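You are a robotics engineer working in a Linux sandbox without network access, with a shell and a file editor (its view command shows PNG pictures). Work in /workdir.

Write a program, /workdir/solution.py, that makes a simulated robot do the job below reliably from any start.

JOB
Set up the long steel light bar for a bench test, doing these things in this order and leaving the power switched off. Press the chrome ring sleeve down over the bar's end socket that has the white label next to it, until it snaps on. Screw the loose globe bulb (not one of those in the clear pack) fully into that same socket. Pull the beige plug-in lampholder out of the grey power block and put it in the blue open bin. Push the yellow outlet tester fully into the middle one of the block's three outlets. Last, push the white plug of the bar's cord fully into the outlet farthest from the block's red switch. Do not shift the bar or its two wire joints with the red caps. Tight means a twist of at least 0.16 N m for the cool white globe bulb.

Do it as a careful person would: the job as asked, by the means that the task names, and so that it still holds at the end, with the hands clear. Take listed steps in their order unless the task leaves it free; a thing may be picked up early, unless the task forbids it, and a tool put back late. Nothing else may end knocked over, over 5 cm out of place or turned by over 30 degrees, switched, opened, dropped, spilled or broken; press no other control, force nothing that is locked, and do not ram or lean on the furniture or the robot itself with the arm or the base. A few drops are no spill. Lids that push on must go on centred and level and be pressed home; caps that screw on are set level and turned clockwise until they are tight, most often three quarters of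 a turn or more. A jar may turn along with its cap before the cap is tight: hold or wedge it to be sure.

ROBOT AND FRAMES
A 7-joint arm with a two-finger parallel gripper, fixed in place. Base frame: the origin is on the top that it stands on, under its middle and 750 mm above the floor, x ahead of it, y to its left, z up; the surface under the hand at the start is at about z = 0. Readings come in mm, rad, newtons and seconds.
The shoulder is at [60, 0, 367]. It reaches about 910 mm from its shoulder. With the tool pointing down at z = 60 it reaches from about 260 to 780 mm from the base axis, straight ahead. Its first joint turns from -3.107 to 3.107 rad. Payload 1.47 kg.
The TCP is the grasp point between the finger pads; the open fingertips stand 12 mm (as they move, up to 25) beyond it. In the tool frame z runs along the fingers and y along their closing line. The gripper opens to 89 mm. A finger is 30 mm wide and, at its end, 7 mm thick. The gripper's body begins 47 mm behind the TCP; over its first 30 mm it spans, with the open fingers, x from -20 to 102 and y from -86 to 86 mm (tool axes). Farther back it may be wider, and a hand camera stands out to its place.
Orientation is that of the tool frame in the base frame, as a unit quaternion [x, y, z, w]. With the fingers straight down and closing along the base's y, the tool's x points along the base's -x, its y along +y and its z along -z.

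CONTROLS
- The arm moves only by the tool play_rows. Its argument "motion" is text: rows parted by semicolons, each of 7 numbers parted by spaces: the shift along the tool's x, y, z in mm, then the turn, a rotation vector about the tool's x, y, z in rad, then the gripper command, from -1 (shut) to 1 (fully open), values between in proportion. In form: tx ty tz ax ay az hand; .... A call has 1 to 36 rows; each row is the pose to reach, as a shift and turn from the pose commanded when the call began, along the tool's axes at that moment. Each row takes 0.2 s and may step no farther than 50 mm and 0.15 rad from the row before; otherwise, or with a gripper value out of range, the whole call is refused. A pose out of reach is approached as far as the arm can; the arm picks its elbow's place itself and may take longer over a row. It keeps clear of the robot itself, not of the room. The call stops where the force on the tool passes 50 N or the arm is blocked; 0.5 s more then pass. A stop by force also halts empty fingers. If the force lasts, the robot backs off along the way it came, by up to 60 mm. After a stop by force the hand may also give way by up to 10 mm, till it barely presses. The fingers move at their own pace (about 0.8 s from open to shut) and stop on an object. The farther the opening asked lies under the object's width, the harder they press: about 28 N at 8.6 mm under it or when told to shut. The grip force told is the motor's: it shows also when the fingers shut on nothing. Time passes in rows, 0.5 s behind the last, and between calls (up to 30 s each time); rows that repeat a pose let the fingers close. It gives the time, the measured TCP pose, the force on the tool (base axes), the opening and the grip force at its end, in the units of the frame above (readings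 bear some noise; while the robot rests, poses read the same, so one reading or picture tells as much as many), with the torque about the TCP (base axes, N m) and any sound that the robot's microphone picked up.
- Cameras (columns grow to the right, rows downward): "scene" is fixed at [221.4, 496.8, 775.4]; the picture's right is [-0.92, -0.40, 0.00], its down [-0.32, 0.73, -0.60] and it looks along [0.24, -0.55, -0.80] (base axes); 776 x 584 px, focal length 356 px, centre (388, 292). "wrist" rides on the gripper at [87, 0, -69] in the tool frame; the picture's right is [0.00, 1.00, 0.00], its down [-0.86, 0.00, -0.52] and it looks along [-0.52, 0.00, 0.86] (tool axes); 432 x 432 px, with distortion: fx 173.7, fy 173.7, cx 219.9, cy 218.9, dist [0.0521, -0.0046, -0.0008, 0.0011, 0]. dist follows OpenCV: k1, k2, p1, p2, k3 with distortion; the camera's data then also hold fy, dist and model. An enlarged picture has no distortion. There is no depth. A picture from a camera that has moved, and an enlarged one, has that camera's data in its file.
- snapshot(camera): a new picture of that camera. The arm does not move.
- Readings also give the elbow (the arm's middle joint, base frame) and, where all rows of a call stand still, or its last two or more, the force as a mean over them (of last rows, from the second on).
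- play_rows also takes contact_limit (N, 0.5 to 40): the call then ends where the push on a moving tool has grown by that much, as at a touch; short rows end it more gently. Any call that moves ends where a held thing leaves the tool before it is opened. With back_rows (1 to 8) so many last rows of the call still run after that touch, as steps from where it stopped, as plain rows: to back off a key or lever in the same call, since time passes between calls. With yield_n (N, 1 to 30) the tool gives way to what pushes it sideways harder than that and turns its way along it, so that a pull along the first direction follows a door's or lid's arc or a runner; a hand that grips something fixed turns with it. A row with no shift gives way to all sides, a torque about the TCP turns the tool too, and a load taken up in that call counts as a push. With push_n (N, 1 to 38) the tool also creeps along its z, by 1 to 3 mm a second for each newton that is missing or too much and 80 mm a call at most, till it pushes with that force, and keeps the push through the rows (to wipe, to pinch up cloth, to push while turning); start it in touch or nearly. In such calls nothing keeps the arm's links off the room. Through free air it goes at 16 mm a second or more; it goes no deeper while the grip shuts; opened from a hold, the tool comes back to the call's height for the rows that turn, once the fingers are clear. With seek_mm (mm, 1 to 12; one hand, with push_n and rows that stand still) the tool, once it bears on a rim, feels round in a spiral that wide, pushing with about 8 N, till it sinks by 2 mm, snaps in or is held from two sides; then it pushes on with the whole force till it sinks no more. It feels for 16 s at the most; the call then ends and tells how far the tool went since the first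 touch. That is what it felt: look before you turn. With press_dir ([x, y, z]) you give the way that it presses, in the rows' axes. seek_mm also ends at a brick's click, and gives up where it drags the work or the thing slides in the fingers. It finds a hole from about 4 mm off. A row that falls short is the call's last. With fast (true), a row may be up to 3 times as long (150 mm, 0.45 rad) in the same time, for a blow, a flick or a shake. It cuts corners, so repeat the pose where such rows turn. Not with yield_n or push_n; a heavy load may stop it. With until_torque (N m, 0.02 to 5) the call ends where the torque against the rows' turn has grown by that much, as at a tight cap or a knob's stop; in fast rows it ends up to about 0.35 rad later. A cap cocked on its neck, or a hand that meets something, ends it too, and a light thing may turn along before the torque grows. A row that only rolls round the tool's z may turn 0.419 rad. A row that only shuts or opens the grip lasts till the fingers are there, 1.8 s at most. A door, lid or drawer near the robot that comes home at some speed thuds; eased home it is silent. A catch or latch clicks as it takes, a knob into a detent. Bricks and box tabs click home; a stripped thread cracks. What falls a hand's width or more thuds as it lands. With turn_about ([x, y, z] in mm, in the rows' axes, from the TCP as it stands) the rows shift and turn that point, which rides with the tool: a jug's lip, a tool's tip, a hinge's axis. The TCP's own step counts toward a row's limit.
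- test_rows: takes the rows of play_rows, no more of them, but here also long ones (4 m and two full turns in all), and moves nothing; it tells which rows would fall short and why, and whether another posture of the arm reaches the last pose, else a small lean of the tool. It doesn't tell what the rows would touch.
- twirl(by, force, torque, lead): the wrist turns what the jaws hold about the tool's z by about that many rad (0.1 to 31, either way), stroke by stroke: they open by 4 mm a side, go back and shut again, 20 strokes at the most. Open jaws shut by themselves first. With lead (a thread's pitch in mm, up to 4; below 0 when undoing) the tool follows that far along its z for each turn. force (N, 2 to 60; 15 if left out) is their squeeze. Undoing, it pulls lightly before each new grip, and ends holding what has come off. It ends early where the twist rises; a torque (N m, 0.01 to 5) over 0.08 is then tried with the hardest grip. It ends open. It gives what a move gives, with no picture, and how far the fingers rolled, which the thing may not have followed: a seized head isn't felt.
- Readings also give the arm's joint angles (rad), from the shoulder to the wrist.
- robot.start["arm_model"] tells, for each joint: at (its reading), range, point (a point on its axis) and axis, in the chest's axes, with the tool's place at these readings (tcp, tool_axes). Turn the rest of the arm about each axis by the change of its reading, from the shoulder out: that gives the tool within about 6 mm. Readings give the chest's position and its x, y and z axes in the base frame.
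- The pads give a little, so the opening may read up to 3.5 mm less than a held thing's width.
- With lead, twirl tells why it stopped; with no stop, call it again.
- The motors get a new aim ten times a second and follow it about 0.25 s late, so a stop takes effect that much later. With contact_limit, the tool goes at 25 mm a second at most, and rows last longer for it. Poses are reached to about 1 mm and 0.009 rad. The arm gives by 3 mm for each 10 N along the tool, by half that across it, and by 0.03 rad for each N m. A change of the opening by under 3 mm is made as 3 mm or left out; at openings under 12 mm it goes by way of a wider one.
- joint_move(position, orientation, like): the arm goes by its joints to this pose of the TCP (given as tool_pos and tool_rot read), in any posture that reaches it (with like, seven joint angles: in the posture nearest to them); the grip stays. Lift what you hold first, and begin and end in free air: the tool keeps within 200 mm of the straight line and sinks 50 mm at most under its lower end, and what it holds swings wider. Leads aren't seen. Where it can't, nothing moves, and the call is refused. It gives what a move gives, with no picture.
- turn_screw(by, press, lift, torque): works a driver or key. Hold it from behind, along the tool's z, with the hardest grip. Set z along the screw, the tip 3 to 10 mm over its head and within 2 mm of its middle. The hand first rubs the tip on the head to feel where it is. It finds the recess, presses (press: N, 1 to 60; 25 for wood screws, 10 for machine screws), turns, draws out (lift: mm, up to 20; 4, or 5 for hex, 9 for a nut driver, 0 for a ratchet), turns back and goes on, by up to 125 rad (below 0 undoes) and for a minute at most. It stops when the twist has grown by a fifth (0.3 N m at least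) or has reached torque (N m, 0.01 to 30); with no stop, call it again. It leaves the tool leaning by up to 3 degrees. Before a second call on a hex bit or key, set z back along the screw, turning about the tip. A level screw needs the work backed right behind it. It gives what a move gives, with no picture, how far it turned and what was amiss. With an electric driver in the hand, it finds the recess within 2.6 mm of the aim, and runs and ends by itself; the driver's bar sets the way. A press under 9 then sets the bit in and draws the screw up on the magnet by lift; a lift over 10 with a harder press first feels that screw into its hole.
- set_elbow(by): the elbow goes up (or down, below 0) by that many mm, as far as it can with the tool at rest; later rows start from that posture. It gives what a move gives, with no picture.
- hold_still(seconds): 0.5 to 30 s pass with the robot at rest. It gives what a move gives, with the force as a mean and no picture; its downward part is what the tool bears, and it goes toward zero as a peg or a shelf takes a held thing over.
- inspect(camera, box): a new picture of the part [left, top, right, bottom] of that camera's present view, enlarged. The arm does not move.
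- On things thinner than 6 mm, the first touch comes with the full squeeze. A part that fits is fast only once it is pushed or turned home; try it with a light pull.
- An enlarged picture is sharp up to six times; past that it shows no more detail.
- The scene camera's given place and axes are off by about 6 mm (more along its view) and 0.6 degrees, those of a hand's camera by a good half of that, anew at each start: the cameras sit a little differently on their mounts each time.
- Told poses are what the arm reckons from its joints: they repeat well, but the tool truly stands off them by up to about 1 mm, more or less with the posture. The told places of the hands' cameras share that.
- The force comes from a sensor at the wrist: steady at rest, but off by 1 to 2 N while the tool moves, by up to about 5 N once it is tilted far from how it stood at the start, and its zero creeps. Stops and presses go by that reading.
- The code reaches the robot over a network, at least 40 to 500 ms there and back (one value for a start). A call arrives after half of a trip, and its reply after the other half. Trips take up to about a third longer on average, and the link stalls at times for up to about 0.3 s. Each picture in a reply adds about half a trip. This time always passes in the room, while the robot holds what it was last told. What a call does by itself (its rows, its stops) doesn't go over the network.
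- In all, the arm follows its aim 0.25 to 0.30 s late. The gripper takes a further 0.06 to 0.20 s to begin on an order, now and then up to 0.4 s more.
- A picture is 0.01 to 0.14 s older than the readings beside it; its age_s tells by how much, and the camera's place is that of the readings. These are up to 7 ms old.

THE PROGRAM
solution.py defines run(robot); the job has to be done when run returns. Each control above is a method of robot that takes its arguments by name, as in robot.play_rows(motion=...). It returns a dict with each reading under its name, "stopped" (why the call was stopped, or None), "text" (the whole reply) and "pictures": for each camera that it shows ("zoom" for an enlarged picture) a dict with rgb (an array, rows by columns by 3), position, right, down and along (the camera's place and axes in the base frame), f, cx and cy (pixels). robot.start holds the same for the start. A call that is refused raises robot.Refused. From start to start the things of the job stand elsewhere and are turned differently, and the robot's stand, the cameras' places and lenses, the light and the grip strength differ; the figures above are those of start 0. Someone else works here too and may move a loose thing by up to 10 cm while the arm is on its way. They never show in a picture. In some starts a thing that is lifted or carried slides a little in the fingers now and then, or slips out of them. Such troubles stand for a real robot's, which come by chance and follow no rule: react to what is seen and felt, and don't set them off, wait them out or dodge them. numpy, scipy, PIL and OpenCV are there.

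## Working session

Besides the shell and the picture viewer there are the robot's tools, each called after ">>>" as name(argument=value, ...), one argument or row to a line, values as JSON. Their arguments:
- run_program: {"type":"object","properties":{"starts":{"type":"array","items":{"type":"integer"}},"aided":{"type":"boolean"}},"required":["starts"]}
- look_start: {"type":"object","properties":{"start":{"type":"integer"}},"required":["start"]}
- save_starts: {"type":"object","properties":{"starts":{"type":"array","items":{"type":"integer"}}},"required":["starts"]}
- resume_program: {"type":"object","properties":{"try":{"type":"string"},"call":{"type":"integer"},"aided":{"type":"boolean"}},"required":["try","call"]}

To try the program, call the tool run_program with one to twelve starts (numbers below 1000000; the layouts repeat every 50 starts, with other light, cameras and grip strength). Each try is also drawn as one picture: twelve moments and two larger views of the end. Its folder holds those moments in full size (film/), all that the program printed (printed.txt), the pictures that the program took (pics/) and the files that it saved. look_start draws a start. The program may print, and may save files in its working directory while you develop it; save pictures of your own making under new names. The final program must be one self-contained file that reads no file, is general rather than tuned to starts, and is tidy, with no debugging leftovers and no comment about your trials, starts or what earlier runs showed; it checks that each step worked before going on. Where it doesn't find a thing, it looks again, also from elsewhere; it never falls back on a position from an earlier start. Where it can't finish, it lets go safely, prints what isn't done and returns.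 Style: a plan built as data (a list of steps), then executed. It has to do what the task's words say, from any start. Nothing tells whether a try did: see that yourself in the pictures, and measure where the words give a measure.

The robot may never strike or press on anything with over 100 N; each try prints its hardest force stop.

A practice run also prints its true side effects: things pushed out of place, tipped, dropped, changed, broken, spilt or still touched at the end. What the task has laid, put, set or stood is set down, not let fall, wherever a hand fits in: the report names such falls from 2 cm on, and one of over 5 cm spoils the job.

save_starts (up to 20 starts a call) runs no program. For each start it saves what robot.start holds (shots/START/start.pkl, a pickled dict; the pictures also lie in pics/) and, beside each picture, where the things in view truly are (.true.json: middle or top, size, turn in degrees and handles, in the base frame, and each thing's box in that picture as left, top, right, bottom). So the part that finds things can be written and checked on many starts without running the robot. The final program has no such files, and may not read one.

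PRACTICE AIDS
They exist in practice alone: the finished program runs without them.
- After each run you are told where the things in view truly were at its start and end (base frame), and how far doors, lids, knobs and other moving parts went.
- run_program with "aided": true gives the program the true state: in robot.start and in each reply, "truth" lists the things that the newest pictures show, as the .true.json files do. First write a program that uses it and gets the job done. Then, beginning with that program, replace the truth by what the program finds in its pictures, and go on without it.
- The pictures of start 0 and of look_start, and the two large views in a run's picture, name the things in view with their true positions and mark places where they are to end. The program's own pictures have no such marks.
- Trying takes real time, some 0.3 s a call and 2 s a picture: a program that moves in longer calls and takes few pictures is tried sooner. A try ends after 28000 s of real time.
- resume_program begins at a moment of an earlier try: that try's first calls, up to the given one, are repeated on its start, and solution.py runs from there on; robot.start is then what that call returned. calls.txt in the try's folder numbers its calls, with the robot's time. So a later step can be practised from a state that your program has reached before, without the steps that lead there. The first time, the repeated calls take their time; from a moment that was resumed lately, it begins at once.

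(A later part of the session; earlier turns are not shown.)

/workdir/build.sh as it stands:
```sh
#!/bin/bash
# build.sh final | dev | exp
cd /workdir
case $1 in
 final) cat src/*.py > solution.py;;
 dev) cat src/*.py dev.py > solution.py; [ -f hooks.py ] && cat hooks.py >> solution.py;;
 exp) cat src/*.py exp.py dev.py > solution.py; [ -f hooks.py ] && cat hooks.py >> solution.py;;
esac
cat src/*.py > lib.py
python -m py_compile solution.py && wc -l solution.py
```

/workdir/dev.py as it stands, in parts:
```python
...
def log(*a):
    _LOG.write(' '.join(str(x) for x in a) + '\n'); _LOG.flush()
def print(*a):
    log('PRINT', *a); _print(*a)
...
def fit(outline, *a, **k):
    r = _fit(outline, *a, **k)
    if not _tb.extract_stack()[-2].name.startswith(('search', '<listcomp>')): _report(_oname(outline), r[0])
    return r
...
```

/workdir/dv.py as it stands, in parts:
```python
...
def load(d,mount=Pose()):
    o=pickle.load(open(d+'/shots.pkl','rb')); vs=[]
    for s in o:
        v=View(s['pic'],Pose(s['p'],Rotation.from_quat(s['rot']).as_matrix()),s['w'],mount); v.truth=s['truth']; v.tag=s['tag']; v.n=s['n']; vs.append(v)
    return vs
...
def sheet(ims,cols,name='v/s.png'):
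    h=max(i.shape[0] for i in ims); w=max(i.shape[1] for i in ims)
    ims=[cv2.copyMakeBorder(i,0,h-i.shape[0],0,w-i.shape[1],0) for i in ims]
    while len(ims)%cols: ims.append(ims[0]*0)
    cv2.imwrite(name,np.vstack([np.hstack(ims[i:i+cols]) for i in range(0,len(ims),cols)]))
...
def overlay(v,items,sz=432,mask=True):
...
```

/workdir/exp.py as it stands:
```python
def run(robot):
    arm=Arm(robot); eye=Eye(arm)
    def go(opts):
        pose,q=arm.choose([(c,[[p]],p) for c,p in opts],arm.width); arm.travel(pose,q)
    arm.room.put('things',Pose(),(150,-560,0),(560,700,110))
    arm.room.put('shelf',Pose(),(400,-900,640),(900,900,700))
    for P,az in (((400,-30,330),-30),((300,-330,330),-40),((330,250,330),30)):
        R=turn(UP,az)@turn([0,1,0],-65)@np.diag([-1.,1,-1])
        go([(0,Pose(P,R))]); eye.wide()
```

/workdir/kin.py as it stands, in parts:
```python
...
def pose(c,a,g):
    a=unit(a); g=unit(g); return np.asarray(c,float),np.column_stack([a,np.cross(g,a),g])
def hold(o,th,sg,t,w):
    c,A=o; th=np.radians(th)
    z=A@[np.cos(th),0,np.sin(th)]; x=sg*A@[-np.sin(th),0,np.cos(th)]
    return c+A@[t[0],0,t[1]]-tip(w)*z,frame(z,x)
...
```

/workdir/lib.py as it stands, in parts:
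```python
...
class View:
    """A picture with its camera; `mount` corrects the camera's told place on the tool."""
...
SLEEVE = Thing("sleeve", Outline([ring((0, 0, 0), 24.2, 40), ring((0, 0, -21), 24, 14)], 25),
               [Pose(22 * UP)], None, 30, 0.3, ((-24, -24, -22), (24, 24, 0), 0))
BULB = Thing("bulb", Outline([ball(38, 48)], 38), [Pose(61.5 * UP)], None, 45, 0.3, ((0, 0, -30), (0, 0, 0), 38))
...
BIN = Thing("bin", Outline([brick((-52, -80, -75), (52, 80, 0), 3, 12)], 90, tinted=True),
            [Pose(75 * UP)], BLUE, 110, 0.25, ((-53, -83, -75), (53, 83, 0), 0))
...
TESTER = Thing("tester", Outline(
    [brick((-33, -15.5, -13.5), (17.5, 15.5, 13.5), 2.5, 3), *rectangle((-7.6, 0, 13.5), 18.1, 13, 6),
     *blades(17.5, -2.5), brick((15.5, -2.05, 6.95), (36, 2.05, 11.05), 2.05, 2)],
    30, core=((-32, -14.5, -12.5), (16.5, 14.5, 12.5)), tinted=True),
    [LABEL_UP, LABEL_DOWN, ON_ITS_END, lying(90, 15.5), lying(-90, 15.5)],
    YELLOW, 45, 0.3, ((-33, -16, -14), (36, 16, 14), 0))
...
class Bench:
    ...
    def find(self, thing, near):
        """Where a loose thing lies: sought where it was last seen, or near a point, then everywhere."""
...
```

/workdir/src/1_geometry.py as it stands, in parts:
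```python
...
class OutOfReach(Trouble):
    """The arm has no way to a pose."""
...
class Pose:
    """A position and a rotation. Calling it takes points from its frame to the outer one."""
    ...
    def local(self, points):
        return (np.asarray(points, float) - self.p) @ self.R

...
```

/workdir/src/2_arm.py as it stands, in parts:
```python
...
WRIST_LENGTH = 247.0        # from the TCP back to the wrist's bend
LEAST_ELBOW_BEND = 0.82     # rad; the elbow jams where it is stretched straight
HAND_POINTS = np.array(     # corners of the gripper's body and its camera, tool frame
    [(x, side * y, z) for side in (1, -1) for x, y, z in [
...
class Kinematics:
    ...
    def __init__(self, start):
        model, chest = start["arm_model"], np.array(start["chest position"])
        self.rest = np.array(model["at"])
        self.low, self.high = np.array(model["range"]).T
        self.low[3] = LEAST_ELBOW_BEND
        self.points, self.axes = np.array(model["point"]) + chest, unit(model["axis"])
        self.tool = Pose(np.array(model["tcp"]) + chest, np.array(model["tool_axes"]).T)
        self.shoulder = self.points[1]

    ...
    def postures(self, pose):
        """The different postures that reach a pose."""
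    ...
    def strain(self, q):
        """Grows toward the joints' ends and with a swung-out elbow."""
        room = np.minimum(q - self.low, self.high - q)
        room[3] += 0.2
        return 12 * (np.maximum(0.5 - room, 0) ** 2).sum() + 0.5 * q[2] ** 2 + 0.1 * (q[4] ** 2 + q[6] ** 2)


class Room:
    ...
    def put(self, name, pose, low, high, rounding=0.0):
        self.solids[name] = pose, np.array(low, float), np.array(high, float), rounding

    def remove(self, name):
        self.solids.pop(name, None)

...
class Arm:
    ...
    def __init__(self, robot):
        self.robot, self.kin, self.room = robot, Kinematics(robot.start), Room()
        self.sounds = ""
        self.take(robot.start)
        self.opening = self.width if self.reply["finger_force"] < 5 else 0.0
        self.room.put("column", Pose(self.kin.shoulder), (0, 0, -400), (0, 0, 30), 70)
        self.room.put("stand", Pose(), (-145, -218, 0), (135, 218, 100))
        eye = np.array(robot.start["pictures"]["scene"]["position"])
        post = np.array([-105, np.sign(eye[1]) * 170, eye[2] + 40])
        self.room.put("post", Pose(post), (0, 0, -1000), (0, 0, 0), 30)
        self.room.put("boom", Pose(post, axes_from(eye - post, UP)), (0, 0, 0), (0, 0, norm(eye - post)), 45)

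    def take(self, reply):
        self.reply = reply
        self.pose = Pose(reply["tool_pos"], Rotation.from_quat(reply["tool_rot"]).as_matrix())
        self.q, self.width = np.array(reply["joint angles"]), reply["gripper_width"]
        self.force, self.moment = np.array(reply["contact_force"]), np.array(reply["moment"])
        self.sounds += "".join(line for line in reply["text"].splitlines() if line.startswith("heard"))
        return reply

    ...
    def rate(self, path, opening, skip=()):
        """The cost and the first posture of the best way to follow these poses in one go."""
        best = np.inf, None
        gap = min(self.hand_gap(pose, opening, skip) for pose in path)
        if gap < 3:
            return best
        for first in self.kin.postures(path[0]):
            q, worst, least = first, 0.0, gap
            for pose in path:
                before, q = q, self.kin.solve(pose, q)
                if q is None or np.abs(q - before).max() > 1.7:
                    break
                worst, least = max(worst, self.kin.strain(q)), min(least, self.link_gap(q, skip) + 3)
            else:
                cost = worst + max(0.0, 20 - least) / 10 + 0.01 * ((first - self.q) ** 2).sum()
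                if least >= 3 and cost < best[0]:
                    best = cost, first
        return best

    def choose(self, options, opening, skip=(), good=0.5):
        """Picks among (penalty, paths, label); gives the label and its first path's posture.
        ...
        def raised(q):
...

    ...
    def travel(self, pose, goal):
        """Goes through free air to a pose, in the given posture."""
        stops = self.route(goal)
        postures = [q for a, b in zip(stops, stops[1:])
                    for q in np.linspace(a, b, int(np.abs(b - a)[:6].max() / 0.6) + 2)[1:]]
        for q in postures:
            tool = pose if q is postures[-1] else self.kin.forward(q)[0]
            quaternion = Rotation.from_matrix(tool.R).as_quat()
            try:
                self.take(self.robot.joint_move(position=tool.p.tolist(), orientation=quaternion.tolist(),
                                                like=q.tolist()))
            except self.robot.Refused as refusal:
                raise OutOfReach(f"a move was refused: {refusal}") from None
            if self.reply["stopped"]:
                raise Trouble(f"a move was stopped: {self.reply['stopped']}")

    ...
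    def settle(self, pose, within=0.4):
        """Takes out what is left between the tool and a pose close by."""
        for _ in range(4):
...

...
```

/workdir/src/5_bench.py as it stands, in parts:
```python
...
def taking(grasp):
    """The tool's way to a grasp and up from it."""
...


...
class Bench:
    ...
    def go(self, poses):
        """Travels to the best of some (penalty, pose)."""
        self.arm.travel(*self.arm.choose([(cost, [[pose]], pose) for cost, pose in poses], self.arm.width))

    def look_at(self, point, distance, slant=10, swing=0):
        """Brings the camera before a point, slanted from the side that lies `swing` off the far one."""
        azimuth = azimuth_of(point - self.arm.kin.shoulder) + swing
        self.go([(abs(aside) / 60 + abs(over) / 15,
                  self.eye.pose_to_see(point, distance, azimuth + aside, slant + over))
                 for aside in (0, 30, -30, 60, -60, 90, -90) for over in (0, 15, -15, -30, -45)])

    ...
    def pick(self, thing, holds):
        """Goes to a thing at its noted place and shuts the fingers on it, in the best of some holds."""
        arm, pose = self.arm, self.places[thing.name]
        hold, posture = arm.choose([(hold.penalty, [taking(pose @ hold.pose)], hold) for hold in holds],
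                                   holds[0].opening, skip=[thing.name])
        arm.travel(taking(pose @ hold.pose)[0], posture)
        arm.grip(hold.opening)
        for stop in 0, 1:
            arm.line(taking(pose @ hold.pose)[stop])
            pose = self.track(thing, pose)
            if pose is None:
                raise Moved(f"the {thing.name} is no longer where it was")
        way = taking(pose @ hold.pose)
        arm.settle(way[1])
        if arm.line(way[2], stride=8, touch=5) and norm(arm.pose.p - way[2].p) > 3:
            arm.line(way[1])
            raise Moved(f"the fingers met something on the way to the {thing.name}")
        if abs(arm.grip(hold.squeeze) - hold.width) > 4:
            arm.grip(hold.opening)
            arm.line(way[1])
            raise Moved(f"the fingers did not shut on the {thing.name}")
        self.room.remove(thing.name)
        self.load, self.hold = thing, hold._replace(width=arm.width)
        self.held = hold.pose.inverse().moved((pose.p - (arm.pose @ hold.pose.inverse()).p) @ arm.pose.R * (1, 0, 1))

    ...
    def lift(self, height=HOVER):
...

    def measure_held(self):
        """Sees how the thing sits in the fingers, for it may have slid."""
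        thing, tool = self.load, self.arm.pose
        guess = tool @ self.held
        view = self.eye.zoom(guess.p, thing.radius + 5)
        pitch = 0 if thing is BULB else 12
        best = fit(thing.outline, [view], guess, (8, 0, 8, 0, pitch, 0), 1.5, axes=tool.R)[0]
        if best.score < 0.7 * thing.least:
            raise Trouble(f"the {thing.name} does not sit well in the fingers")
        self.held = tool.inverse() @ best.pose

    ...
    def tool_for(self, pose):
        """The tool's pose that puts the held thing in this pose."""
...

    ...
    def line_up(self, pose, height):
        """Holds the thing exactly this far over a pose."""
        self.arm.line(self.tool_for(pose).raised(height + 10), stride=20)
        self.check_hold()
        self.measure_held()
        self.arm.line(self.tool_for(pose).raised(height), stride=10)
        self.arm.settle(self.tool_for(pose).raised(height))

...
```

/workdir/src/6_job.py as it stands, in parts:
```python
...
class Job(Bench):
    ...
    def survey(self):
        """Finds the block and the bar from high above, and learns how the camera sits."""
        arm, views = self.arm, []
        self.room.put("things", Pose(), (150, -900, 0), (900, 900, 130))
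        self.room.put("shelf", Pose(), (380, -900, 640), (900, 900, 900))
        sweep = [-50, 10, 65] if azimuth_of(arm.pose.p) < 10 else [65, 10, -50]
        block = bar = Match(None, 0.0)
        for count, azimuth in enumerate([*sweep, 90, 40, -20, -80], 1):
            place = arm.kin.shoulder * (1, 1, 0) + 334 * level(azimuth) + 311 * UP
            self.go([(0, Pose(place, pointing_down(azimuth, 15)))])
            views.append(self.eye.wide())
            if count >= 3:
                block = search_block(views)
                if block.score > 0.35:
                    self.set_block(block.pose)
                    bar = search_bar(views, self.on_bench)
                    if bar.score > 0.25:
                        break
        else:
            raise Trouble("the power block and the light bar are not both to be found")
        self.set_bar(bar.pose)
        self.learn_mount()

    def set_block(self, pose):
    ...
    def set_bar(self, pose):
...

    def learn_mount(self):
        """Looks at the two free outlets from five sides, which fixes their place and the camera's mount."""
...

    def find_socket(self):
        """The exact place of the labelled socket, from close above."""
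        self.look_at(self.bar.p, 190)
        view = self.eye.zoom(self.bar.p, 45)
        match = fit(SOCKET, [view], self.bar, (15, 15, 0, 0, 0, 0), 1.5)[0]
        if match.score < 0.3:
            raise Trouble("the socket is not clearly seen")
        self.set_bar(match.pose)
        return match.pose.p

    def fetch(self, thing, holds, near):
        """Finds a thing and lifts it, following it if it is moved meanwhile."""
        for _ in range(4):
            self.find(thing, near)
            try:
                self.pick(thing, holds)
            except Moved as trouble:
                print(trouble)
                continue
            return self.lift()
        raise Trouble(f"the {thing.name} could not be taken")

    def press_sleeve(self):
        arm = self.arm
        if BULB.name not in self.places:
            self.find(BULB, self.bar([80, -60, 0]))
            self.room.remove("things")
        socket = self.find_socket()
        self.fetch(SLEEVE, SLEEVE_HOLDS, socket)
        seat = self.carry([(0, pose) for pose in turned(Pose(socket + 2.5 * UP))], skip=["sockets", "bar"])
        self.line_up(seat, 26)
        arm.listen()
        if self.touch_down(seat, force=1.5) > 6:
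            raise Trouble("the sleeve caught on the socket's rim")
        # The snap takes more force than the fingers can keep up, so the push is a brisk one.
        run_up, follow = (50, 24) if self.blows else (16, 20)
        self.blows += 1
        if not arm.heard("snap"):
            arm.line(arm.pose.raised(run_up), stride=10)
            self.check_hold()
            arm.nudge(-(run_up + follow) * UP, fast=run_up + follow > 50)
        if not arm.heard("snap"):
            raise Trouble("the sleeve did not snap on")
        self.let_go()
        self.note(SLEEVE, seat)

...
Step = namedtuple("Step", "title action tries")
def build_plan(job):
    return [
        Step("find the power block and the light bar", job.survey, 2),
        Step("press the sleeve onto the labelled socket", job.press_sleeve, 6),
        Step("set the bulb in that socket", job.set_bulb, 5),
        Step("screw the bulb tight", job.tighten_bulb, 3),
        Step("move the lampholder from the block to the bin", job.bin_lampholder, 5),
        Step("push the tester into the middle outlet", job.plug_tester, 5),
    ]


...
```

>>> run_program(
  starts=[0],
  aided=true,
)

```text
start 0: the program ran to its end; ended at 41 s after 32 calls; force stops 0; side effects: none; picture: runs/047_start0/film.png
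truly, at the start (base frame, mm): fourth lampholder middle [279.0, 203.0, 17.0], turned to 0.0 degrees (shut -2.0, open 2.0); plug-in lampholder middle [240.0, -295.0, 53.0], turned -90.0 degrees; parts bin top [442.0, -271.0, 4.0], turned -6.0 degrees; outlet tester middle [328.0, -91.0, 14.0], turned -107.0 degrees; middle bench outlet middle [240.0, -245.0, 31.0], turned -90.0 degrees; extension cord plug middle [71.0, 320.0, 8.0], turned -91.0 degrees; left bench outlet middle [240.0, -195.0, 31.0], turned -90.0 degrees; test button middle [250.0, -334.0, 42.0], slid to -0.0 (shut 0.0, open 3.0); battery cap middle [325.0, -177.0, 10.0], turned 99.0 degrees; voltage pen middle [335.0, -250.0, 9.0], turned 99.0 degrees; reset button middle [230.0, -334.0, 42.0], slid to -0.0 (shut 0.0, open 3.0); parts bin middle [442.0, -271.0, 38.0], turned -6.0 degrees; power block switch middle [240.0, -392.0, 44.0], turned to -12.0 degrees (shut -12.0, open 12.0); dimmer knob middle [240.0, -463.0, 47.0], turned to 135.0 degrees (shut -135.0, open 135.0); cool white globe bulb middle [440.0, 50.0, 50.0], turned -90.0 degrees; cross screwdriver middle [345.0, -475.0, 15.0], turned -84.0 degrees
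truly, at the end (base frame, mm): fourth lampholder middle [279.0, 203.0, 17.0], turned to 0.0 degrees (shut -2.0, open 2.0); plug-in lampholder middle [240.0, -295.0, 53.0], turned -90.0 degrees; parts bin top [442.0, -271.0, 4.0], turned -6.0 degrees; outlet tester middle [328.0, -91.0, 14.0], turned -107.0 degrees; middle bench outlet middle [240.0, -245.0, 31.0], turned -90.0 degrees; extension cord plug middle [71.0, 320.0, 8.0], turned -91.0 degrees; left bench outlet middle [240.0, -195.0, 31.0], turned -90.0 degrees; battery cap middle [325.0, -177.0, 10.0], turned 99.0 degrees; voltage pen button middle [338.0, -264.0, 20.0], slid to -0.0 (shut 0.0, open 2.0); voltage pen middle [335.0, -250.0, 9.0], turned 99.0 degrees; test button middle [250.0, -334.0, 42.0], slid to -0.0 (shut 0.0, open 3.0); parts bin middle [442.0, -271.0, 38.0], turned -6.0 degrees; power block switch middle [240.0, -392.0, 44.0], turned to -12.0 degrees (shut -12.0, open 12.0); cool white globe bulb middle [440.0, 50.0, 50.0], turned -90.0 degrees; dimmer knob middle [240.0, -463.0, 47.0], turned to 135.0 degrees (shut -135.0, open 135.0); cross screwdriver middle [345.0, -475.0, 15.0], turned -84.0 degrees
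truly, parts that move: fourth lampholder turns from -2 (shut) to 2 (open) degrees: 0 at the start, 0 to 0 on the way, 0 at the end; test button slides from 0 (shut) to 3 (open) mm: -0 at the start, -0 to -0 on the way, -0 at the end; reset button slides from 0 (shut) to 3 (open) mm: -0 at the start, -0 to -0 on the way, -0 at the end; power block switch turns from -12 (shut) to 12 (open) degrees: -12 at the start, -12 to -12 on the way, -12 at the end; dimmer knob turns from -135 (shut) to 135 (open) degrees: 135 at the start, 135 to 135 on the way, 135 at the end; third lampholder turns from -2 (shut) to 2 (open) degrees: 0 at the start, 0 to 0 on the way, 0 at the end; desk lamp shade turns from 0 (shut) to 30 (open) degrees: -0 at the start, -0 to -0 on the way, -0 at the end; voltage pen button slides from 0 (shut) to 2 (open) mm: -0 at the start, -0 to -0 on the way, -0 at the end
While trying to find the power block and the light bar: the outlets are not clearly seen.
While trying to find the power block and the light bar: the outlets are not clearly seen.
Not done: find the power block and the light bar; press the sleeve onto the labelled socket; set the bulb in that socket; screw the bulb tight; move the lampholder from the block to the bin; push the tester into the middle outlet
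```

```bash
cd /workdir && cut -c1-230 runs/047_start0/log.txt | head -34; wc -l src/*
```

```text
STEP 0 find the power block and the light bar after call 0
#1 joint survey>go>travel t4 [ 274.5 -255.4  310.6] F [ 0.4 -0.2 -0.3] M [0.04, 0.06, 0.01] w 88.9 q [-0.87, -0.67, 0.0, 2.75, 0.0, 0.8, -0.0] 
#2 pic 0 survey>wide
#3 joint survey>go>travel t5 [ 374.1 -113.9  310.4] F [ 0.3  0.  -0.1] M [0.02, 0.05, 0.0] w 88.9 q [-0.35, -0.66, -0.0, 2.75, -0.0, 0.8, 0.0] 
#4 joint survey>go>travel t7 [388.6  58.2 311.4] F [-0.4  0.  -0.3] M [0.01, -0.07, 0.01] w 88.9 q [0.17, -0.67, 0.0, 2.75, 0.0, 0.8, -0.0] 
#5 pic 1 survey>wide
#6 joint survey>go>travel t8 [324.8 203.3 311.3] F [ 0.2  0.3 -0.3] M [-0.02, 0.01, 0.0] w 88.9 q [0.64, -0.67, 0.02, 2.75, 0.01, 0.8, -0.01] 
#7 joint survey>go>travel t10 [200.7 303.  310.8] F [-0.4  0.5  0.1] M [-0.05, -0.05, -0.03] w 88.9 q [1.12, -0.66, 0.02, 2.74, 0.02, 0.8, -0.01] 
#8 pic 2 survey>wide
#9 joint survey>learn_mount>look_at>go>travel t12 [327.6 193.8 281.6] F [-0.2  1.  -0.1] M [-0.13, -0.02, -0.04] w 88.9 q [0.6, -0.62, 0.02, 2.8, 0.02, 0.72, -0.02] 
#10 joint survey>learn_mount>look_at>go>travel t14 [381.   37.9 252.3] F [-0.2  0.5 -0.3] M [-0.05, -0.04, -0.02] w 88.9 q [0.11, -0.58, 0.0, 2.86, 0.01, 0.63, -0.01] 
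#11 joint survey>learn_mount>look_at>go>travel t15 [ 349.1 -120.   224.7] F [0.1 0.7 0.3] M [-0.09, 0.03, -0.01] w 88.9 q [-0.39, -0.54, -0.01, 2.92, -0.0, 0.55, -0.01] 
#12 joint survey>learn_mount>look_at>go>travel t17 [ 247.1 -234.8  198.6] F [-0.2  0.1 -0.2] M [-0.02, -0.02, 0.02] w 88.9 q [-0.88, -0.49, -0.02, 2.98, -0.01, 0.47, 0.01] 
#13 pic 3 survey>learn_mount>zoom
   SEE OUTLETS 0.72 [ 238.  -245.9   39.6] yaw 0 up [0.0, 0.0, 1.0] TRUE [([240.0, -245.0, 31.0], -90.0, 0)]
#14 joint survey>learn_mount>look_at>go>travel t20 [ 275.2 -178.4  189.3] F [-0.4  0.4  0.3] M [-0.06, -0.05, 0.01] w 88.9 q [-0.62, -0.41, -0.04, 2.88, -0.13, 0.68, -1.4] 
#15 pic 4 survey>learn_mount>zoom
   SEE OUTLETS 0.72 [ 241.4 -246.2   40.1] yaw 0 up [0.0, 0.0, 1.0] TRUE [([240.0, -245.0, 31.0], -90.0, 0)]
PRINT While trying to find the power block and the light bar: the outlets are not clearly seen.
#16 play_ recover>line t21 [ 275.1 -178.6  189.3] F [-0.1  0.2  0.3] M [-0.03, -0.01, 0.01] w 88.9 q [-0.62, -0.41, -0.04, 2.88, -0.13, 0.68, -1.4] 
#17 joint survey>go>travel t24 [ 274.6 -256.2  311.1] F [0.4 0.1 0. ] M [-0.01, 0.07, 0.0] w 88.9 q [-0.88, -0.66, 0.0, 2.75, 0.01, 0.8, -0.0] 
#18 pic 5 survey>wide
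#19 joint survey>go>travel t25 [ 374.  -114.3  310.3] F [-0.3  0.2 -0.3] M [-0.03, -0.05, 0.0] w 88.9 q [-0.34, -0.66, -0.0, 2.75, -0.0, 0.8, 0.01] 
#20 joint survey>go>travel t27 [389.1  57.8 310.8] F [-0.2  0.  -0.6] M [0.02, -0.03, 0.0] w 88.9 q [0.17, -0.67, 0.0, 2.75, 0.0, 0.8, 0.0] 
#21 pic 6 survey>wide
#22 joint survey>go>travel t28 [323.9 203.6 310.4] F [-0.2  0.5 -0.6] M [-0.04, -0.03, -0.04] w 88.9 q [0.64, -0.67, 0.01, 2.75, 0.01, 0.8, -0.01] 
#23 joint survey>go>travel t30 [200.2 303.3 311.4] F [0.  0.4 0. ] M [-0.05, 0.01, -0.01] w 88.9 q [1.11, -0.66, 0.02, 2.74, 0.02, 0.8, -0.01] 
#24 pic 7 survey>wide
#25 joint survey>learn_mount>look_at>go>travel t33 [327.9 193.6 281.6] F [-0.3  0.7 -0.1] M [-0.07, -0.02, -0.03] w 88.9 q [0.61, -0.62, 0.02, 2.8, 0.02, 0.72, -0.02] 
#26 joint survey>learn_mount>look_at>go>travel t34 [381.2  37.3 253.1] F [-0.1  0.5  0.1] M [-0.06, 0.0, -0.01] w 88.9 q [0.11, -0.58, 0.0, 2.86, 0.01, 0.63, -0.02] 
#27 joint survey>learn_mount>look_at>go>travel t36 [ 349.2 -119.4  224.9] F [ 0.3  0.  -0.4] M [0.01, 0.03, 0.0] w 88.9 q [-0.39, -0.54, -0.01, 2.92, -0.0, 0.55, 0.0] 
#28 joint survey>learn_mount>look_at>go>travel t37 [ 246.7 -234.9  198.5] F [-0.1 -0.5  0. ] M [0.06, -0.01, 0.01] w 88.9 q [-0.88, -0.49, -0.02, 2.98, -0.01, 0.46, 0.0] 
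#29 pic 8 survey>learn_mount>zoom
   SEE OUTLETS 0.73 [ 237.8 -246.1   39.5] yaw 0 up [0.0, 0.0, 1.0] TRUE [([240.0, -245.0, 31.0], -90.0, 0)]
  111 src/1_geometry.py
  294 src/2_arm.py
  289 src/3_eye.py
  106 src/4_things.py
  240 src/5_bench.py
  305 src/6_job.py
 1345 total
```

```bash
cd /workdir && python - <<'E'
s=open('src/6_job.py').read()
s=s.replace('''        self.set_bar(bar.pose)
        self.learn_mount()
''','''        self.set_bar(bar.pose)
        self.room.put("things", self.floor, (90, -420, 0), (320, 720, 100))
''')
s=s.replace('''        if BULB.name not in self.places:
            self.find(BULB, self.bar([80, -60, 0]))
            self.room.remove("things")
''','')
s=s.replace('''    def find_socket(self):''','''    def find_tall_things(self):
        """Finds the bin and the bulb, so that the hand can go low round them."""
        self.find(BIN, self.floor([200, -30, 0]))
        self.find(BULB, self.bar([120, -120, 0]))
        self.room.remove("things")

    def find_socket(self):''')
s=s.replace('''job.survey, 2),
''','''job.survey, 2),
        Step("measure the outlets", job.learn_mount, 2),
        Step("find the bin and the bulb", job.find_tall_things, 2),
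''')
open('src/6_job.py','w').write(s)
E
cat > lg.sh <<'E'
#!/bin/bash
# lg.sh RUN [pattern] : compact log
for d in runs/$1*; do echo "== $d"; grep -E "${2:-STEP|PRINT|SEE|slow|REFUSED|heard|stopped|CPU|leant}" $d/log.txt | sed -E "s/ up \[0.0, 0.0, 1.0\]//; s/ M \[[^]]*\]//; s/; the commanded pose.*//; s/\.0([],)])/\1/g" | cut -c1-${W:-200}; done
E
chmod +x lg.sh; ./build.sh dev
```

```text
1446 solution.py
```

>>> run_program(
  starts=[0],
  aided=true,
)

```text
start 0: the program ran to its end; ended at 254 s after 215 calls; force stops 0; side effects: none; picture: runs/048_start0/film.png
truly, at the start (base frame, mm): fourth lampholder middle [279.0, 203.0, 17.0], turned to 0.0 degrees (shut -2.0, open 2.0); plug-in lampholder middle [240.0, -295.0, 53.0], turned -90.0 degrees; parts bin top [442.0, -271.0, 4.0], turned -6.0 degrees; outlet tester middle [328.0, -91.0, 14.0], turned -107.0 degrees; middle bench outlet middle [240.0, -245.0, 31.0], turned -90.0 degrees; extension cord plug middle [71.0, 320.0, 8.0], turned -91.0 degrees; left bench outlet middle [240.0, -195.0, 31.0], turned -90.0 degrees; test button middle [250.0, -334.0, 42.0], slid to -0.0 (shut 0.0, open 3.0); battery cap middle [325.0, -177.0, 10.0], turned 99.0 degrees; voltage pen middle [335.0, -250.0, 9.0], turned 99.0 degrees; reset button middle [230.0, -334.0, 42.0], slid to -0.0 (shut 0.0, open 3.0); parts bin middle [442.0, -271.0, 38.0], turned -6.0 degrees; power block switch middle [240.0, -392.0, 44.0], turned to -12.0 degrees (shut -12.0, open 12.0); dimmer knob middle [240.0, -463.0, 47.0], turned to 135.0 degrees (shut -135.0, open 135.0); cool white globe bulb middle [440.0, 50.0, 50.0], turned -90.0 degrees; cross screwdriver middle [345.0, -475.0, 15.0], turned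 -84.0 degrees
truly, at the end (base frame, mm): fourth lampholder middle [279.0, 203.0, 17.0], turned to 0.0 degrees (shut -2.0, open 2.0); plug-in lampholder middle [240.0, -295.0, 53.0], turned -90.0 degrees; outlet tester middle [332.0, -91.0, 14.0], turned -107.0 degrees; middle bench outlet middle [240.0, -245.0, 31.0], turned -90.0 degrees; extension cord plug middle [71.0, 320.0, 8.0], turned -91.0 degrees; left bench outlet middle [240.0, -195.0, 31.0], turned -90.0 degrees; cool white globe bulb middle [440.0, 50.0, 50.0], turned -90.0 degrees; chrome socket sleeve middle [359.0, -55.0, 11.0], turned -56.0 degrees; mounting crossbar middle [375.0, 209.0, 1.0], turned -111.0 degrees; battery cap middle [325.0, -177.0, 10.0], turned 99.0 degrees; extension cord middle [169.0, 252.0, 5.0]; split cord end middle [188.0, 288.0, 2.0], turned -90.0 degrees; third lampholder middle [264.0, 347.0, 17.0], turned to 0.0 degrees (shut -2.0, open 2.0); black lead middle [251.0, 362.0, 34.0]; voltage pen middle [335.0, -250.0, 9.0], turned 99.0 degrees; white lead middle [244.0, 366.0, 30.0]
truly, parts that move: fourth lampholder turns from -2 (shut) to 2 (open) degrees: 0 at the start, 0 to 0 on the way, 0 at the end; test button slides from 0 (shut) to 3 (open) mm: -0 at the start, -0 to -0 on the way, -0 at the end; reset button slides from 0 (shut) to 3 (open) mm: -0 at the start, -0 to -0 on the way, -0 at the end; power block switch turns from -12 (shut) to 12 (open) degrees: -12 at the start, -12 to -12 on the way, -12 at the end; dimmer knob turns from -135 (shut) to 135 (open) degrees: 135 at the start, 135 to 135 on the way, 135 at the end; third lampholder turns from -2 (shut) to 2 (open) degrees: 0 at the start, 0 to 0 on the way, 0 at the end; desk lamp shade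 turns from 0 (shut) to 30 (open) degrees: -0 at the start, -0 to -0 on the way, -0 at the end; voltage pen button slides from 0 (shut) to 2 (open) mm: -0 at the start, -0 to -0 on the way, -0 at the end
While trying to press the sleeve onto the labelled socket: the sleeve caught on the socket's rim.
the fingers met something on the way to the sleeve
the fingers met something on the way to the sleeve
the fingers met something on the way to the sleeve
the fingers met something on the way to the sleeve
While trying to press the sleeve onto the labelled socket: the sleeve could not be taken.
While trying to press the sleeve onto the labelled socket: a move was refused: it found no way there; nothing moved.
While trying to press the sleeve onto the labelled socket: a move was refused: it found no way there; nothing moved.
While trying to press the sleeve onto the labelled socket: a move was refused: it found no way there; nothing moved.
While trying to press the sleeve onto the labelled socket: a move was refused: it found no way there; nothing moved.
Not done: press the sleeve onto the labelled socket; set the bulb in that socket; screw the bulb tight; move the lampholder from the block to the bin; push the tester into the middle outlet
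```

```bash
cd /workdir && ./lg.sh 048 "STEP|PRINT|SEE|slow|REFUSED|heard|CPU|leant"
```

```text
== runs/048_start0
STEP 0 find the power block and the light bar after call 0
STEP 1 measure the outlets after call 8
   SEE OUTLETS 0.73 [ 238.  -246.    39.8] yaw 0 TRUE [([240, -245, 31], -90, 0)]
   SEE OUTLETS 0.75 [ 240.2 -246.3   39.9] yaw 0 TRUE [([240, -245, 31], -90, 0)]
   SEE OUTLETS 0.74 [ 239.  -246.2   39.7] yaw 0 TRUE [([240, -245, 31], -90, 0)]
   SEE OUTLETS 0.71 [ 238.1 -244.1   40.2] yaw 0 TRUE [([240, -245, 31], -90, 0)]
   SEE OUTLETS 0.72 [ 241.4 -245.8   40.4] yaw 0 TRUE [([240, -245, 31], -90, 0)]
STEP 2 find the bin and the bulb after call 27
   SEE BIN 0.67 [ 442.1 -269.    75. ] yaw -5 TRUE [([442, -271, 38], -6, 0)]
   SEE BIN 0.62 [ 442.3 -268.6   75. ] yaw -5 TRUE [([442, -271, 38], -6, 0)]
   SEE BULB 0.58 [439.8  50.7  61.5] yaw 0 TRUE [([440, 50, 50], -90, 0)]
   SEE BULB 0.43 [ 552.1 -190.2   61.5] yaw 0 TRUE [([440, 50, 50], -90, 0)]
   SEE BULB 0.58 [440.3  51.   61.5] yaw 0 TRUE [([440, 50, 50], -90, 0)]
STEP 3 press the sleeve onto the labelled socket after call 38
   SEE SOCKET 0.71 [279.8 203.8  41.5] yaw 7 TRUE [([279, 203, 17], None, None)]
   SEE SLEEVE 0.47 [445.4 261.9  22. ] yaw 0 TRUE [([447, 277, 11], -90, 0)]
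   SEE SLEEVE 0.33 [232.4 414.9  22. ] yaw 0 TRUE [([447, 277, 11], -90, 0)]
   SEE SLEEVE 0.58 [447.4 276.6  22. ] yaw 0 TRUE [([447, 277, 11], -90, 0)]
   SEE SLEEVE 0.57 [447. 277.  22.] yaw 0 TRUE [([447, 277, 11], -90, 0)]
   SEE SLEEVE 0.50 [447.  277.3  22. ] yaw 0 TRUE [([447, 277, 11], -90, 0)]
   SEE SLEEVE 0.44 [282.8 208.9  86.5] yaw -0 up [0.04, 0.06, 1] TRUE [([279, 203, 69], -88, 0)]
PRINT While trying to press the sleeve onto the labelled socket: the sleeve caught on the socket's rim.
   SEE SLEEVE 0.46 [359.6 -56.2  40. ] yaw 27 up [-0.21, -0.37, 0.9] TRUE [([360, -63, 29], -53, 28)]
   SEE SOCKET 0.56 [279.1 203.8  41.5] yaw 7 TRUE [([279, 203, 17], None, None)]
   SEE SLEEVE 0.33 [359.4 -56.7  22. ] yaw 0 TRUE [([359, -55, 11], -56, 0)]
   SEE SLEEVE 0.29 [ 218.5 -212.7   22. ] yaw 0 TRUE [([359, -55, 11], -56, 0)]
   SEE SLEEVE 0.50 [358.7 -55.3  22. ] yaw 0 TRUE [([359, -55, 11], -56, 0)]
   SEE SLEEVE 0.45 [359.  -55.6  22. ] yaw 0 TRUE [([359, -55, 11], -56, 0)]
   SEE SLEEVE 0.44 [358.4 -55.3  22. ] yaw 0 TRUE [([359, -55, 11], -56, 0)]
PRINT the fingers met something on the way to the sleeve
   SEE SLEEVE 0.33 [360.1 -54.8  22. ] yaw 0 TRUE [([359, -55, 11], -56, 0)]
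   SEE SLEEVE 0.30 [ 218.6 -213.8   22. ] yaw 0 TRUE [([359, -55, 11], -56, 0)]
   SEE SLEEVE 0.49 [358.8 -55.5  22. ] yaw 0 TRUE [([359, -55, 11], -56, 0)]
   SEE SLEEVE 0.45 [358.8 -55.3  22. ] yaw 0 TRUE [([359, -55, 11], -56, 0)]
   SEE SLEEVE 0.46 [358.3 -55.3  22. ] yaw 0 TRUE [([359, -55, 11], -56, 0)]
PRINT the fingers met something on the way to the sleeve
   SEE SLEEVE 0.32 [360. -54.  22.] yaw 0 TRUE [([359, -55, 11], -56, 0)]
   SEE SLEEVE 0.28 [ 218.6 -213.5   22. ] yaw 0 TRUE [([359, -55, 11], -56, 0)]
   SEE SLEEVE 0.50 [358.9 -55.4  22. ] yaw 0 TRUE [([359, -55, 11], -56, 0)]
   SEE SLEEVE 0.48 [358.8 -55.6  22. ] yaw 0 TRUE [([359, -55, 11], -56, 0)]
   SEE SLEEVE 0.46 [358.6 -55.5  22. ] yaw 0 TRUE [([359, -55, 11], -56, 0)]
PRINT the fingers met something on the way to the sleeve
   SEE SLEEVE 0.31 [360.4 -55.5  22. ] yaw 0 TRUE [([359, -55, 11], -56, 0)]
   SEE SLEEVE 0.30 [ 218. -214.   22.] yaw 0 TRUE [([359, -55, 11], -56, 0)]
   SEE SLEEVE 0.49 [358.9 -55.2  22. ] yaw 0 TRUE [([359, -55, 11], -56, 0)]
   SEE SLEEVE 0.46 [358.7 -55.6  22. ] yaw 0 TRUE [([359, -55, 11], -56, 0)]
   SEE SLEEVE 0.47 [358.6 -55.4  22. ] yaw 0 TRUE [([359, -55, 11], -56, 0)]
PRINT the fingers met something on the way to the sleeve
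PRINT While trying to press the sleeve onto the labelled socket: the sleeve could not be taken.
#208 joint_move REFUSED it found no way there; nothing moved press_sleeve>find_socket>look_at>go>travel [-0.022724193830924486, -0.31607339584175925, 0.7659411536595813, 3.072946482331603, -0.95682759
PRINT While trying to press the sleeve onto the labelled socket: a move was refused: it found no way there; nothing moved.
#210 joint_move REFUSED it found no way there; nothing moved press_sleeve>find_socket>look_at>go>travel [-0.022724193830924486, -0.31607339584175925, 0.7659411536595813, 3.072946482331603, -0.95682759
PRINT While trying to press the sleeve onto the labelled socket: a move was refused: it found no way there; nothing moved.
#212 joint_move REFUSED it found no way there; nothing moved press_sleeve>find_socket>look_at>go>travel [-0.022724193830924486, -0.31607339584175925, 0.7659411536595813, 3.072946482331603, -0.95682759
PRINT While trying to press the sleeve onto the labelled socket: a move was refused: it found no way there; nothing moved.
#214 joint_move REFUSED it found no way there; nothing moved press_sleeve>find_socket>look_at>go>travel [-0.022724193830924486, -0.31607339584175925, 0.7659411536595813, 3.072946482331603, -0.95682759
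PRINT While trying to press the sleeve onto the labelled socket: a move was refused: it found no way there; nothing moved.
PRINT Not done: press the sleeve onto the labelled socket; set the bulb in that socket; screw the bulb tight; move the lampholder from the block to the bin; push the tester into the middle outlet
CPU 9.116542649
```

```bash
cd /workdir && grep -nE "^#(5[0-9]|6[0-9]|7[0-2]|20[5-8]) " runs/048_start0/log.txt | grep -v " pic " | sed -E 's/^[0-9]+://; s/press_sleeve>//' | cut -c1-250; python sp.py 048 measure_held 3 432; python -c "
import pickle;s=pickle.load(open('shots/0/start.pkl','rb'));print(s['arm_model']['range'])"
```

```text
#50 joint fetch>pick>travel t66 [384.7 221.4 207.8] F [-0.1  0.4 -0.2] M [-0.04, -0.01, -0.02] w 88.9 q [0.56, -0.15, 0.04, 2.65, 0.01, 0.47, -0.15] 
#51 joint fetch>pick>travel t67 [325.9 183.5 283.8] F [-1.1  0.5 -0.6] M [-0.06, -0.12, 0.01] w 88.9 q [0.57, -0.45, 0.03, 2.6, 0.02, 1.0, -0.23] 
#52 joint fetch>pick>travel t69 [393.7 233.5 231. ] F [-0.2  0.3 -0.2] M [-0.05, -0.01, 0.01] w 88.9 q [0.58, -0.06, 0.03, 2.41, 0.0, 0.8, -0.32] 
#53 joint fetch>pick>travel t70 [447.2 276.4 142.6] F [-0.5  0.2 -0.4] M [-0.04, -0.06, 0.01] w 88.9 q [0.62, 0.32, 0.0, 2.22, -0.0, 0.6, -0.42] 
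#54 play_ fetch>pick>grip t72 [447.3 276.6 143. ] F [-0.2  0.1 -0.1] M [-0.02, -0.01, 0.0] w 65.9 q [0.62, 0.32, 0.0, 2.22, -0.0, 0.6, -0.42] 
#55 play_ fetch>pick>line t72 [447.3 276.6 143. ] F [-0.3  0.4 -0.1] M [-0.06, -0.02, 0.0] w 65.9 q [0.62, 0.32, 0.0, 2.22, -0.0, 0.6, -0.42] 
#57 play_ fetch>pick>line t74 [448.  277.4  83.6] F [0.2 0.3 0.1] M [-0.03, 0.02, 0.0] w 65.9 q [0.61, 0.48, 0.01, 2.21, -0.0, 0.47, -0.42] 
#59 play_ fetch>pick>settle>line t75 [445.7 276.7  82.5] F [-0.6  0.1 -0.3] M [-0.01, -0.1, 0.0] w 65.9 q [0.61, 0.47, 0.01, 2.22, -0.0, 0.45, -0.42] 
#60 play_ fetch>pick>settle>line t76 [446.9 277.3  82.7] F [-0.5  0.  -0.2] M [0.0, -0.06, 0.01] w 65.9 q [0.61, 0.48, 0.01, 2.22, -0.0, 0.45, -0.42] 
#61 play_ fetch>pick>line t78 [446.8 277.1  33.3] F [ 0.1 -0.1  0. ] M [0.01, 0.03, 0.0] w 65.9 q [0.61, 0.61, 0.01, 2.19, -0.01, 0.34, -0.42] 
#62 play_ fetch>pick>grip t80 [446.9 277.2  33.6] F [ 0.1 -0.1  0.4] M [0.03, 0.05, 0.0] w 49.5 q [0.61, 0.61, 0.01, 2.19, -0.01, 0.34, -0.42] 
#63 play_ fetch>lift>line t82 [447.  277.6 103.2] F [-0.2  0.3 -0.1] M [-0.04, -0.03, -0.01] w 49.5 q [0.6, 0.42, 0.02, 2.22, -0.01, 0.5, -0.42] 
#64 joint carry>travel t83 [363.  247.2 122.8] F [-0.2  0.5 -0.5] M [-0.08, -0.01, 0.0] w 49.5 q [0.64, 0.17, 0.04, 2.54, -0.02, 0.43, -0.36] 
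#65 joint carry>travel t84 [279.4 203.9 125.4] F [-0.7  0.2 -0.1] M [-0.04, -0.09, -0.01] w 49.5 q [0.66, -0.09, 0.09, 2.86, 0.02, 0.37, -0.32] 
#66 play_ line_up>line t85 [279.5 203.3  91.5] F [-0.2  0.1 -0.6] M [-0.01, -0.01, 0.0] w 49.1 q [0.65, 0.07, 0.09, 2.85, -0.02, 0.22, -0.28] 
#68 play_ line_up>line t87 [277.8 198.7  76.3] F [-0.8 -0.8  2.1] M [0.06, -0.03, 0.02] w 49.1 q [0.68, 0.15, 0.05, 2.8, -0.12, 0.26, -0.2] 
#69 play_ line_up>settle>line t88 [277.8 199.   76.5] F [0.1 0.  2.8] M [0.08, -0.12, 0.0] w 49.1 q [0.68, 0.15, 0.05, 2.8, -0.13, 0.27, -0.18] 
#70 play_ line_up>settle>line t88 [277.6 198.8  76.5] F [ 1.8 -0.2  4.5] M [0.03, -0.15, -0.03] w 49.1 q [0.68, 0.15, 0.05, 2.8, -0.13, 0.27, -0.2] 
#71 play_ line_up>settle>line t89 [277.4 198.5  76. ] F [ 2.7 -0.6  5.5] M [0.08, -0.17, -0.05] w 49.1 q [0.68, 0.15, 0.05, 2.8, -0.13, 0.26, -0.19] 
#72 play_ line_up>settle>line t90 [276.3 198.2  74.7] F [ 2.3 -2.   5.5] M [0.0, -0.23, -0.07] w 49.1 q [0.67, 0.15, 0.06, 2.81, -0.11, 0.26, -0.21] 
#205 play_ fetch>pick>line t246 [358.4 -55.1  82.9] F [-0.3  0.3 -0.6] M [-0.04, -0.04, -0.01] w 66.3 q [-0.18, 0.12, -0.0, 2.83, 0.01, 0.19, -0.19] 
#206 play_ recover>line t248 [358.6 -55.7 170.3] F [-0.3  0.3 -0.2] M [-0.03, -0.03, 0.0] w 66.3 q [-0.18, -0.25, -0.01, 2.82, 0.0, 0.57, -0.18] 
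#207 joint find_socket>look_at>go>travel t250 [369.4  66.3 163.1] F [ 0.6  0.3 -0.2] M [-0.04, 0.09, -0.02] w 66.3 q [-0.13, -0.29, 0.41, 2.95, -0.45, 0.26, 0.64] 
#208 joint_move REFUSED it found no way there; nothing moved find_socket>look_at>go>travel [-0.022724193830924486, -0.31607339584175925, 0.7659411536595813, 3.072946482331603, -0.9568275917083234, -0.04175527871716171, 1.4895316684545787]
[[-3.05433, 3.05433], [-2.02458, 2.05949], [-3.05433, 3.05433], [-0.05236, 3.15905], [-3.05433, 3.05433], [-1.65806, 3.10669], [-3.05433, 3.05433]]
```

View /workdir/v/s.png

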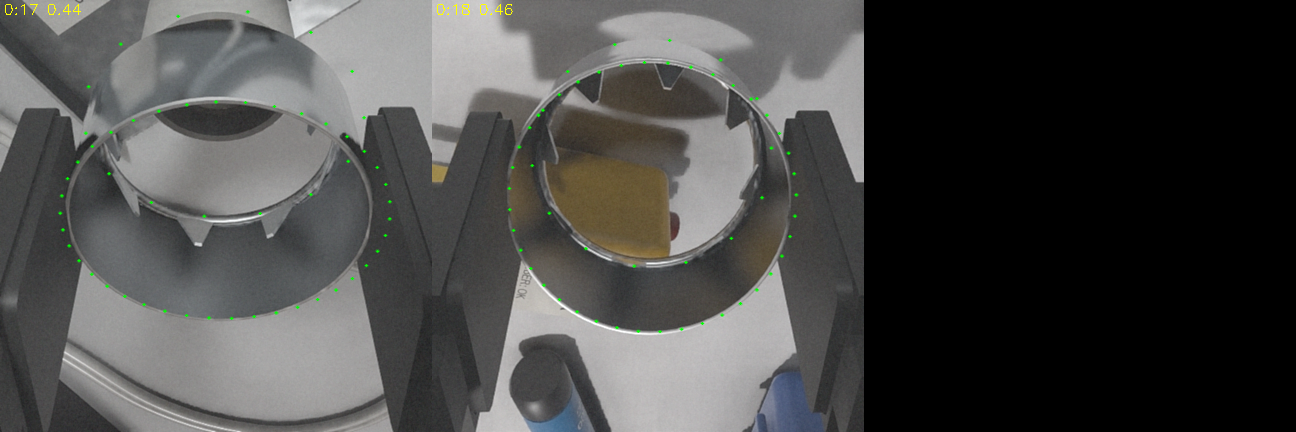

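```bash
cd /workdir && python - <<'E'
s=open('src/2_arm.py').read()
s=s.replace('''LEAST_ELBOW_BEND = 0.82     # rad; the elbow jams where it is stretched straight
''','''ELBOW_RANGE = 0.82, 3.06    # rad; it jams where stretched straight, and the arm meets itself where folded
''')
s=s.replace("        self.low[3] = LEAST_ELBOW_BEND\n","        self.low[3], self.high[3] = ELBOW_RANGE\n")
s=s.replace("room[3] += 0.2\n","room[3] += 0.25\n")
s=s.replace('''        self.sounds = ""
        self.take(robot.start)''','''        self.sounds, self.refused = "", []
        self.take(robot.start)''')
s=s.replace('''        for first in self.kin.postures(path[0]):
''','''        for first in self.kin.postures(path[0]):
            if any(np.abs(first - q).max() < 0.15 for q in self.refused):
                continue
''')
s=s.replace('''            except self.robot.Refused as refusal:
''','''            except self.robot.Refused as refusal:
                self.refused.append(goal)
''')
open('src/2_arm.py','w').write(s)

s=open('src/5_bench.py').read()
s=s.replace('''        """Travels to the best of some (penalty, pose)."""
        self.arm.travel(*self.arm.choose([(cost, [[pose]], pose) for cost, pose in poses], self.arm.width))
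''','''        """Travels to the best of some (penalty, pose) that the arm finds a way to."""
        for _ in range(3):
            pose, posture = self.arm.choose([(cost, [[pose]], pose) for cost, pose in poses], self.arm.width)
            try:
                return self.arm.travel(pose, posture)
            except OutOfReach:
                poses = [(cost, other) for cost, other in poses if other is not pose]
        raise OutOfReach("there is no way to look at it")
''')
s=s.replace("for over in (0, 15, -15, -30, -45)","for over in (0, 10, 20, -15, -30, -45)")
s=s.replace('''        pitch = 0 if thing is BULB''','''        view.clear[:] = 1       # what lies between the fingers is never hidden by them
        pitch = 0 if thing is BULB''')
s=s.replace('''        arm.travel(taking(pose @ hold.pose)[0], posture)
''','''        self.hold = hold
        arm.travel(taking(pose @ hold.pose)[0], posture)
''')
s=s.replace("raised(height + 10), stride=20)","raised(height + 10), stride=20, touch=4)")
s=s.replace("raised(height), stride=10)\n        self.arm.settle(self.tool_for(pose).raised(height))","raised(height), stride=10, touch=3)\n        self.arm.settle(self.tool_for(pose).raised(height))")
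open('src/5_bench.py','w').write(s)

s=open('src/6_job.py').read()
s=s.replace('''    def find_tall_things(self):
        """Finds the bin and the bulb, so that the hand can go low round them."""
        self.find(BIN, self.floor([200, -30, 0]))
''','''    def find_loose_things(self):
        """Finds what stands about, so that the hand can go low round it."""
        self.find(BIN, self.floor([200, -30, 0]))
        self.find(TESTER, self.floor([100, 150, 0]))
''').replace('"find the bin and the bulb", job.find_tall_things','"find the bin, the tester and the bulb", job.find_loose_things')
s=s.replace('''                print(trouble)
                continue
            return self.lift()''','''                print(trouble)
                across = self.hold.pose.R[:, 1]
                holds = [hold._replace(penalty=hold.penalty + abs(hold.pose.R[:, 1] @ across)) for hold in holds]
                continue
            return self.lift()''')
open('src/6_job.py','w').write(s)
E
./build.sh dev; cat > t6.py <<'E'
from dv import *
o=pickle.load(open('runs/048_start0/shots.pkl','rb'))
ims=[]
for i in (17,18):
    s=o[i]; tool=Pose(s['p'],Rotation.from_quat(s['rot']).as_matrix()); v=View(s['pic'],tool,s['w'],Pose(*s['mount'])); v.clear[:]=1
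    g=tool@Pose((0,0,11),np.diag([1,-1,-1.]))
    ms=fit(SLEEVE.outline,[v],g,(8,0,8,0,30,0),1.5,axes=tool.R)
    for m in ms: print(m.score,m.pose.p,tool.local(m.pose.p),m.pose.R[2])
    ims.append(overlay(v,[(SLEEVE.outline,ms[0].pose)],500,False))
sheet(ims,2)
E
python t6.py
```

```text
1460 solution.py
0.40736778349288055 [280.33 204.75  81.72] [ 1.69 -0.    9.78] [0.02 0.   1.  ]
0.40736778349288055 [280.33 204.75  81.72] [ 1.69 -0.    9.78] [0.02 0.   1.  ]
0.40736778349288055 [280.33 204.75  81.72] [ 1.69 -0.    9.78] [0.02 0.   1.  ]
0.28061159004931946 [282.57 208.57  93.99] [ 6.09 -0.   -2.5 ] [-0.34  0.    0.94]
0.4281788316218474 [359.62 -56.23  40.08] [ 4.97  0.   10.06] [-0.43 -0.    0.9 ]
0.36671604733151825 [359.62 -58.53  35.94] [ 3.    0.   14.38] [-0.6 -0.   0.8]
0.36285006956014143 [359.62 -62.4   38.12] [-1.03 -0.   12.5 ] [-0.33 -0.    0.94]
0.3582016404901791 [359.61 -66.82  38.09] [-5.44  0.   12.88] [-0.2  -0.    0.98]
```

View /workdir/v/s.png

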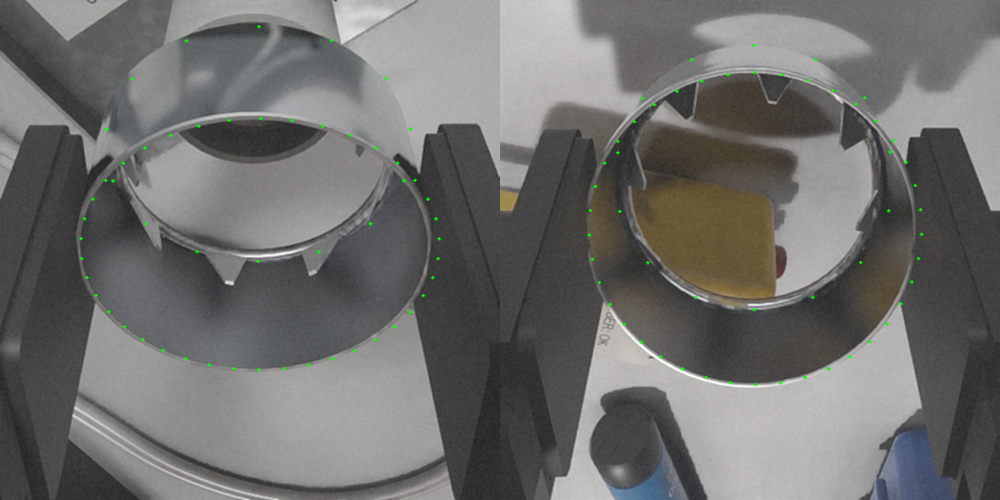

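```bash
cd /workdir && sed -i 's/(8, 0, 8, 0, pitch, 0), 1.5, axes=tool.R/(8, 1, 8, 0, pitch, 0), 1.5, axes=tool.R/; s/pitch = 0 if thing is BULB else 12/pitch = 0 if thing is BULB else 20/' src/5_bench.py && sed -i 's/(8,0,8,0,30,0)/(8,1,8,0,20,0)/' t6.py && ./build.sh dev && python t6.py | sed -n '1p;5p'
```

```text
1460 solution.py
0.5419661193656817 [279.65 205.25  81.62] [ 1.78 -0.84  9.88] [0.02 0.   1.  ]
0.5301997521342001 [359.06 -57.24  39.13] [ 4.03 -0.56 11.09] [-0.43 -0.    0.9 ]
```

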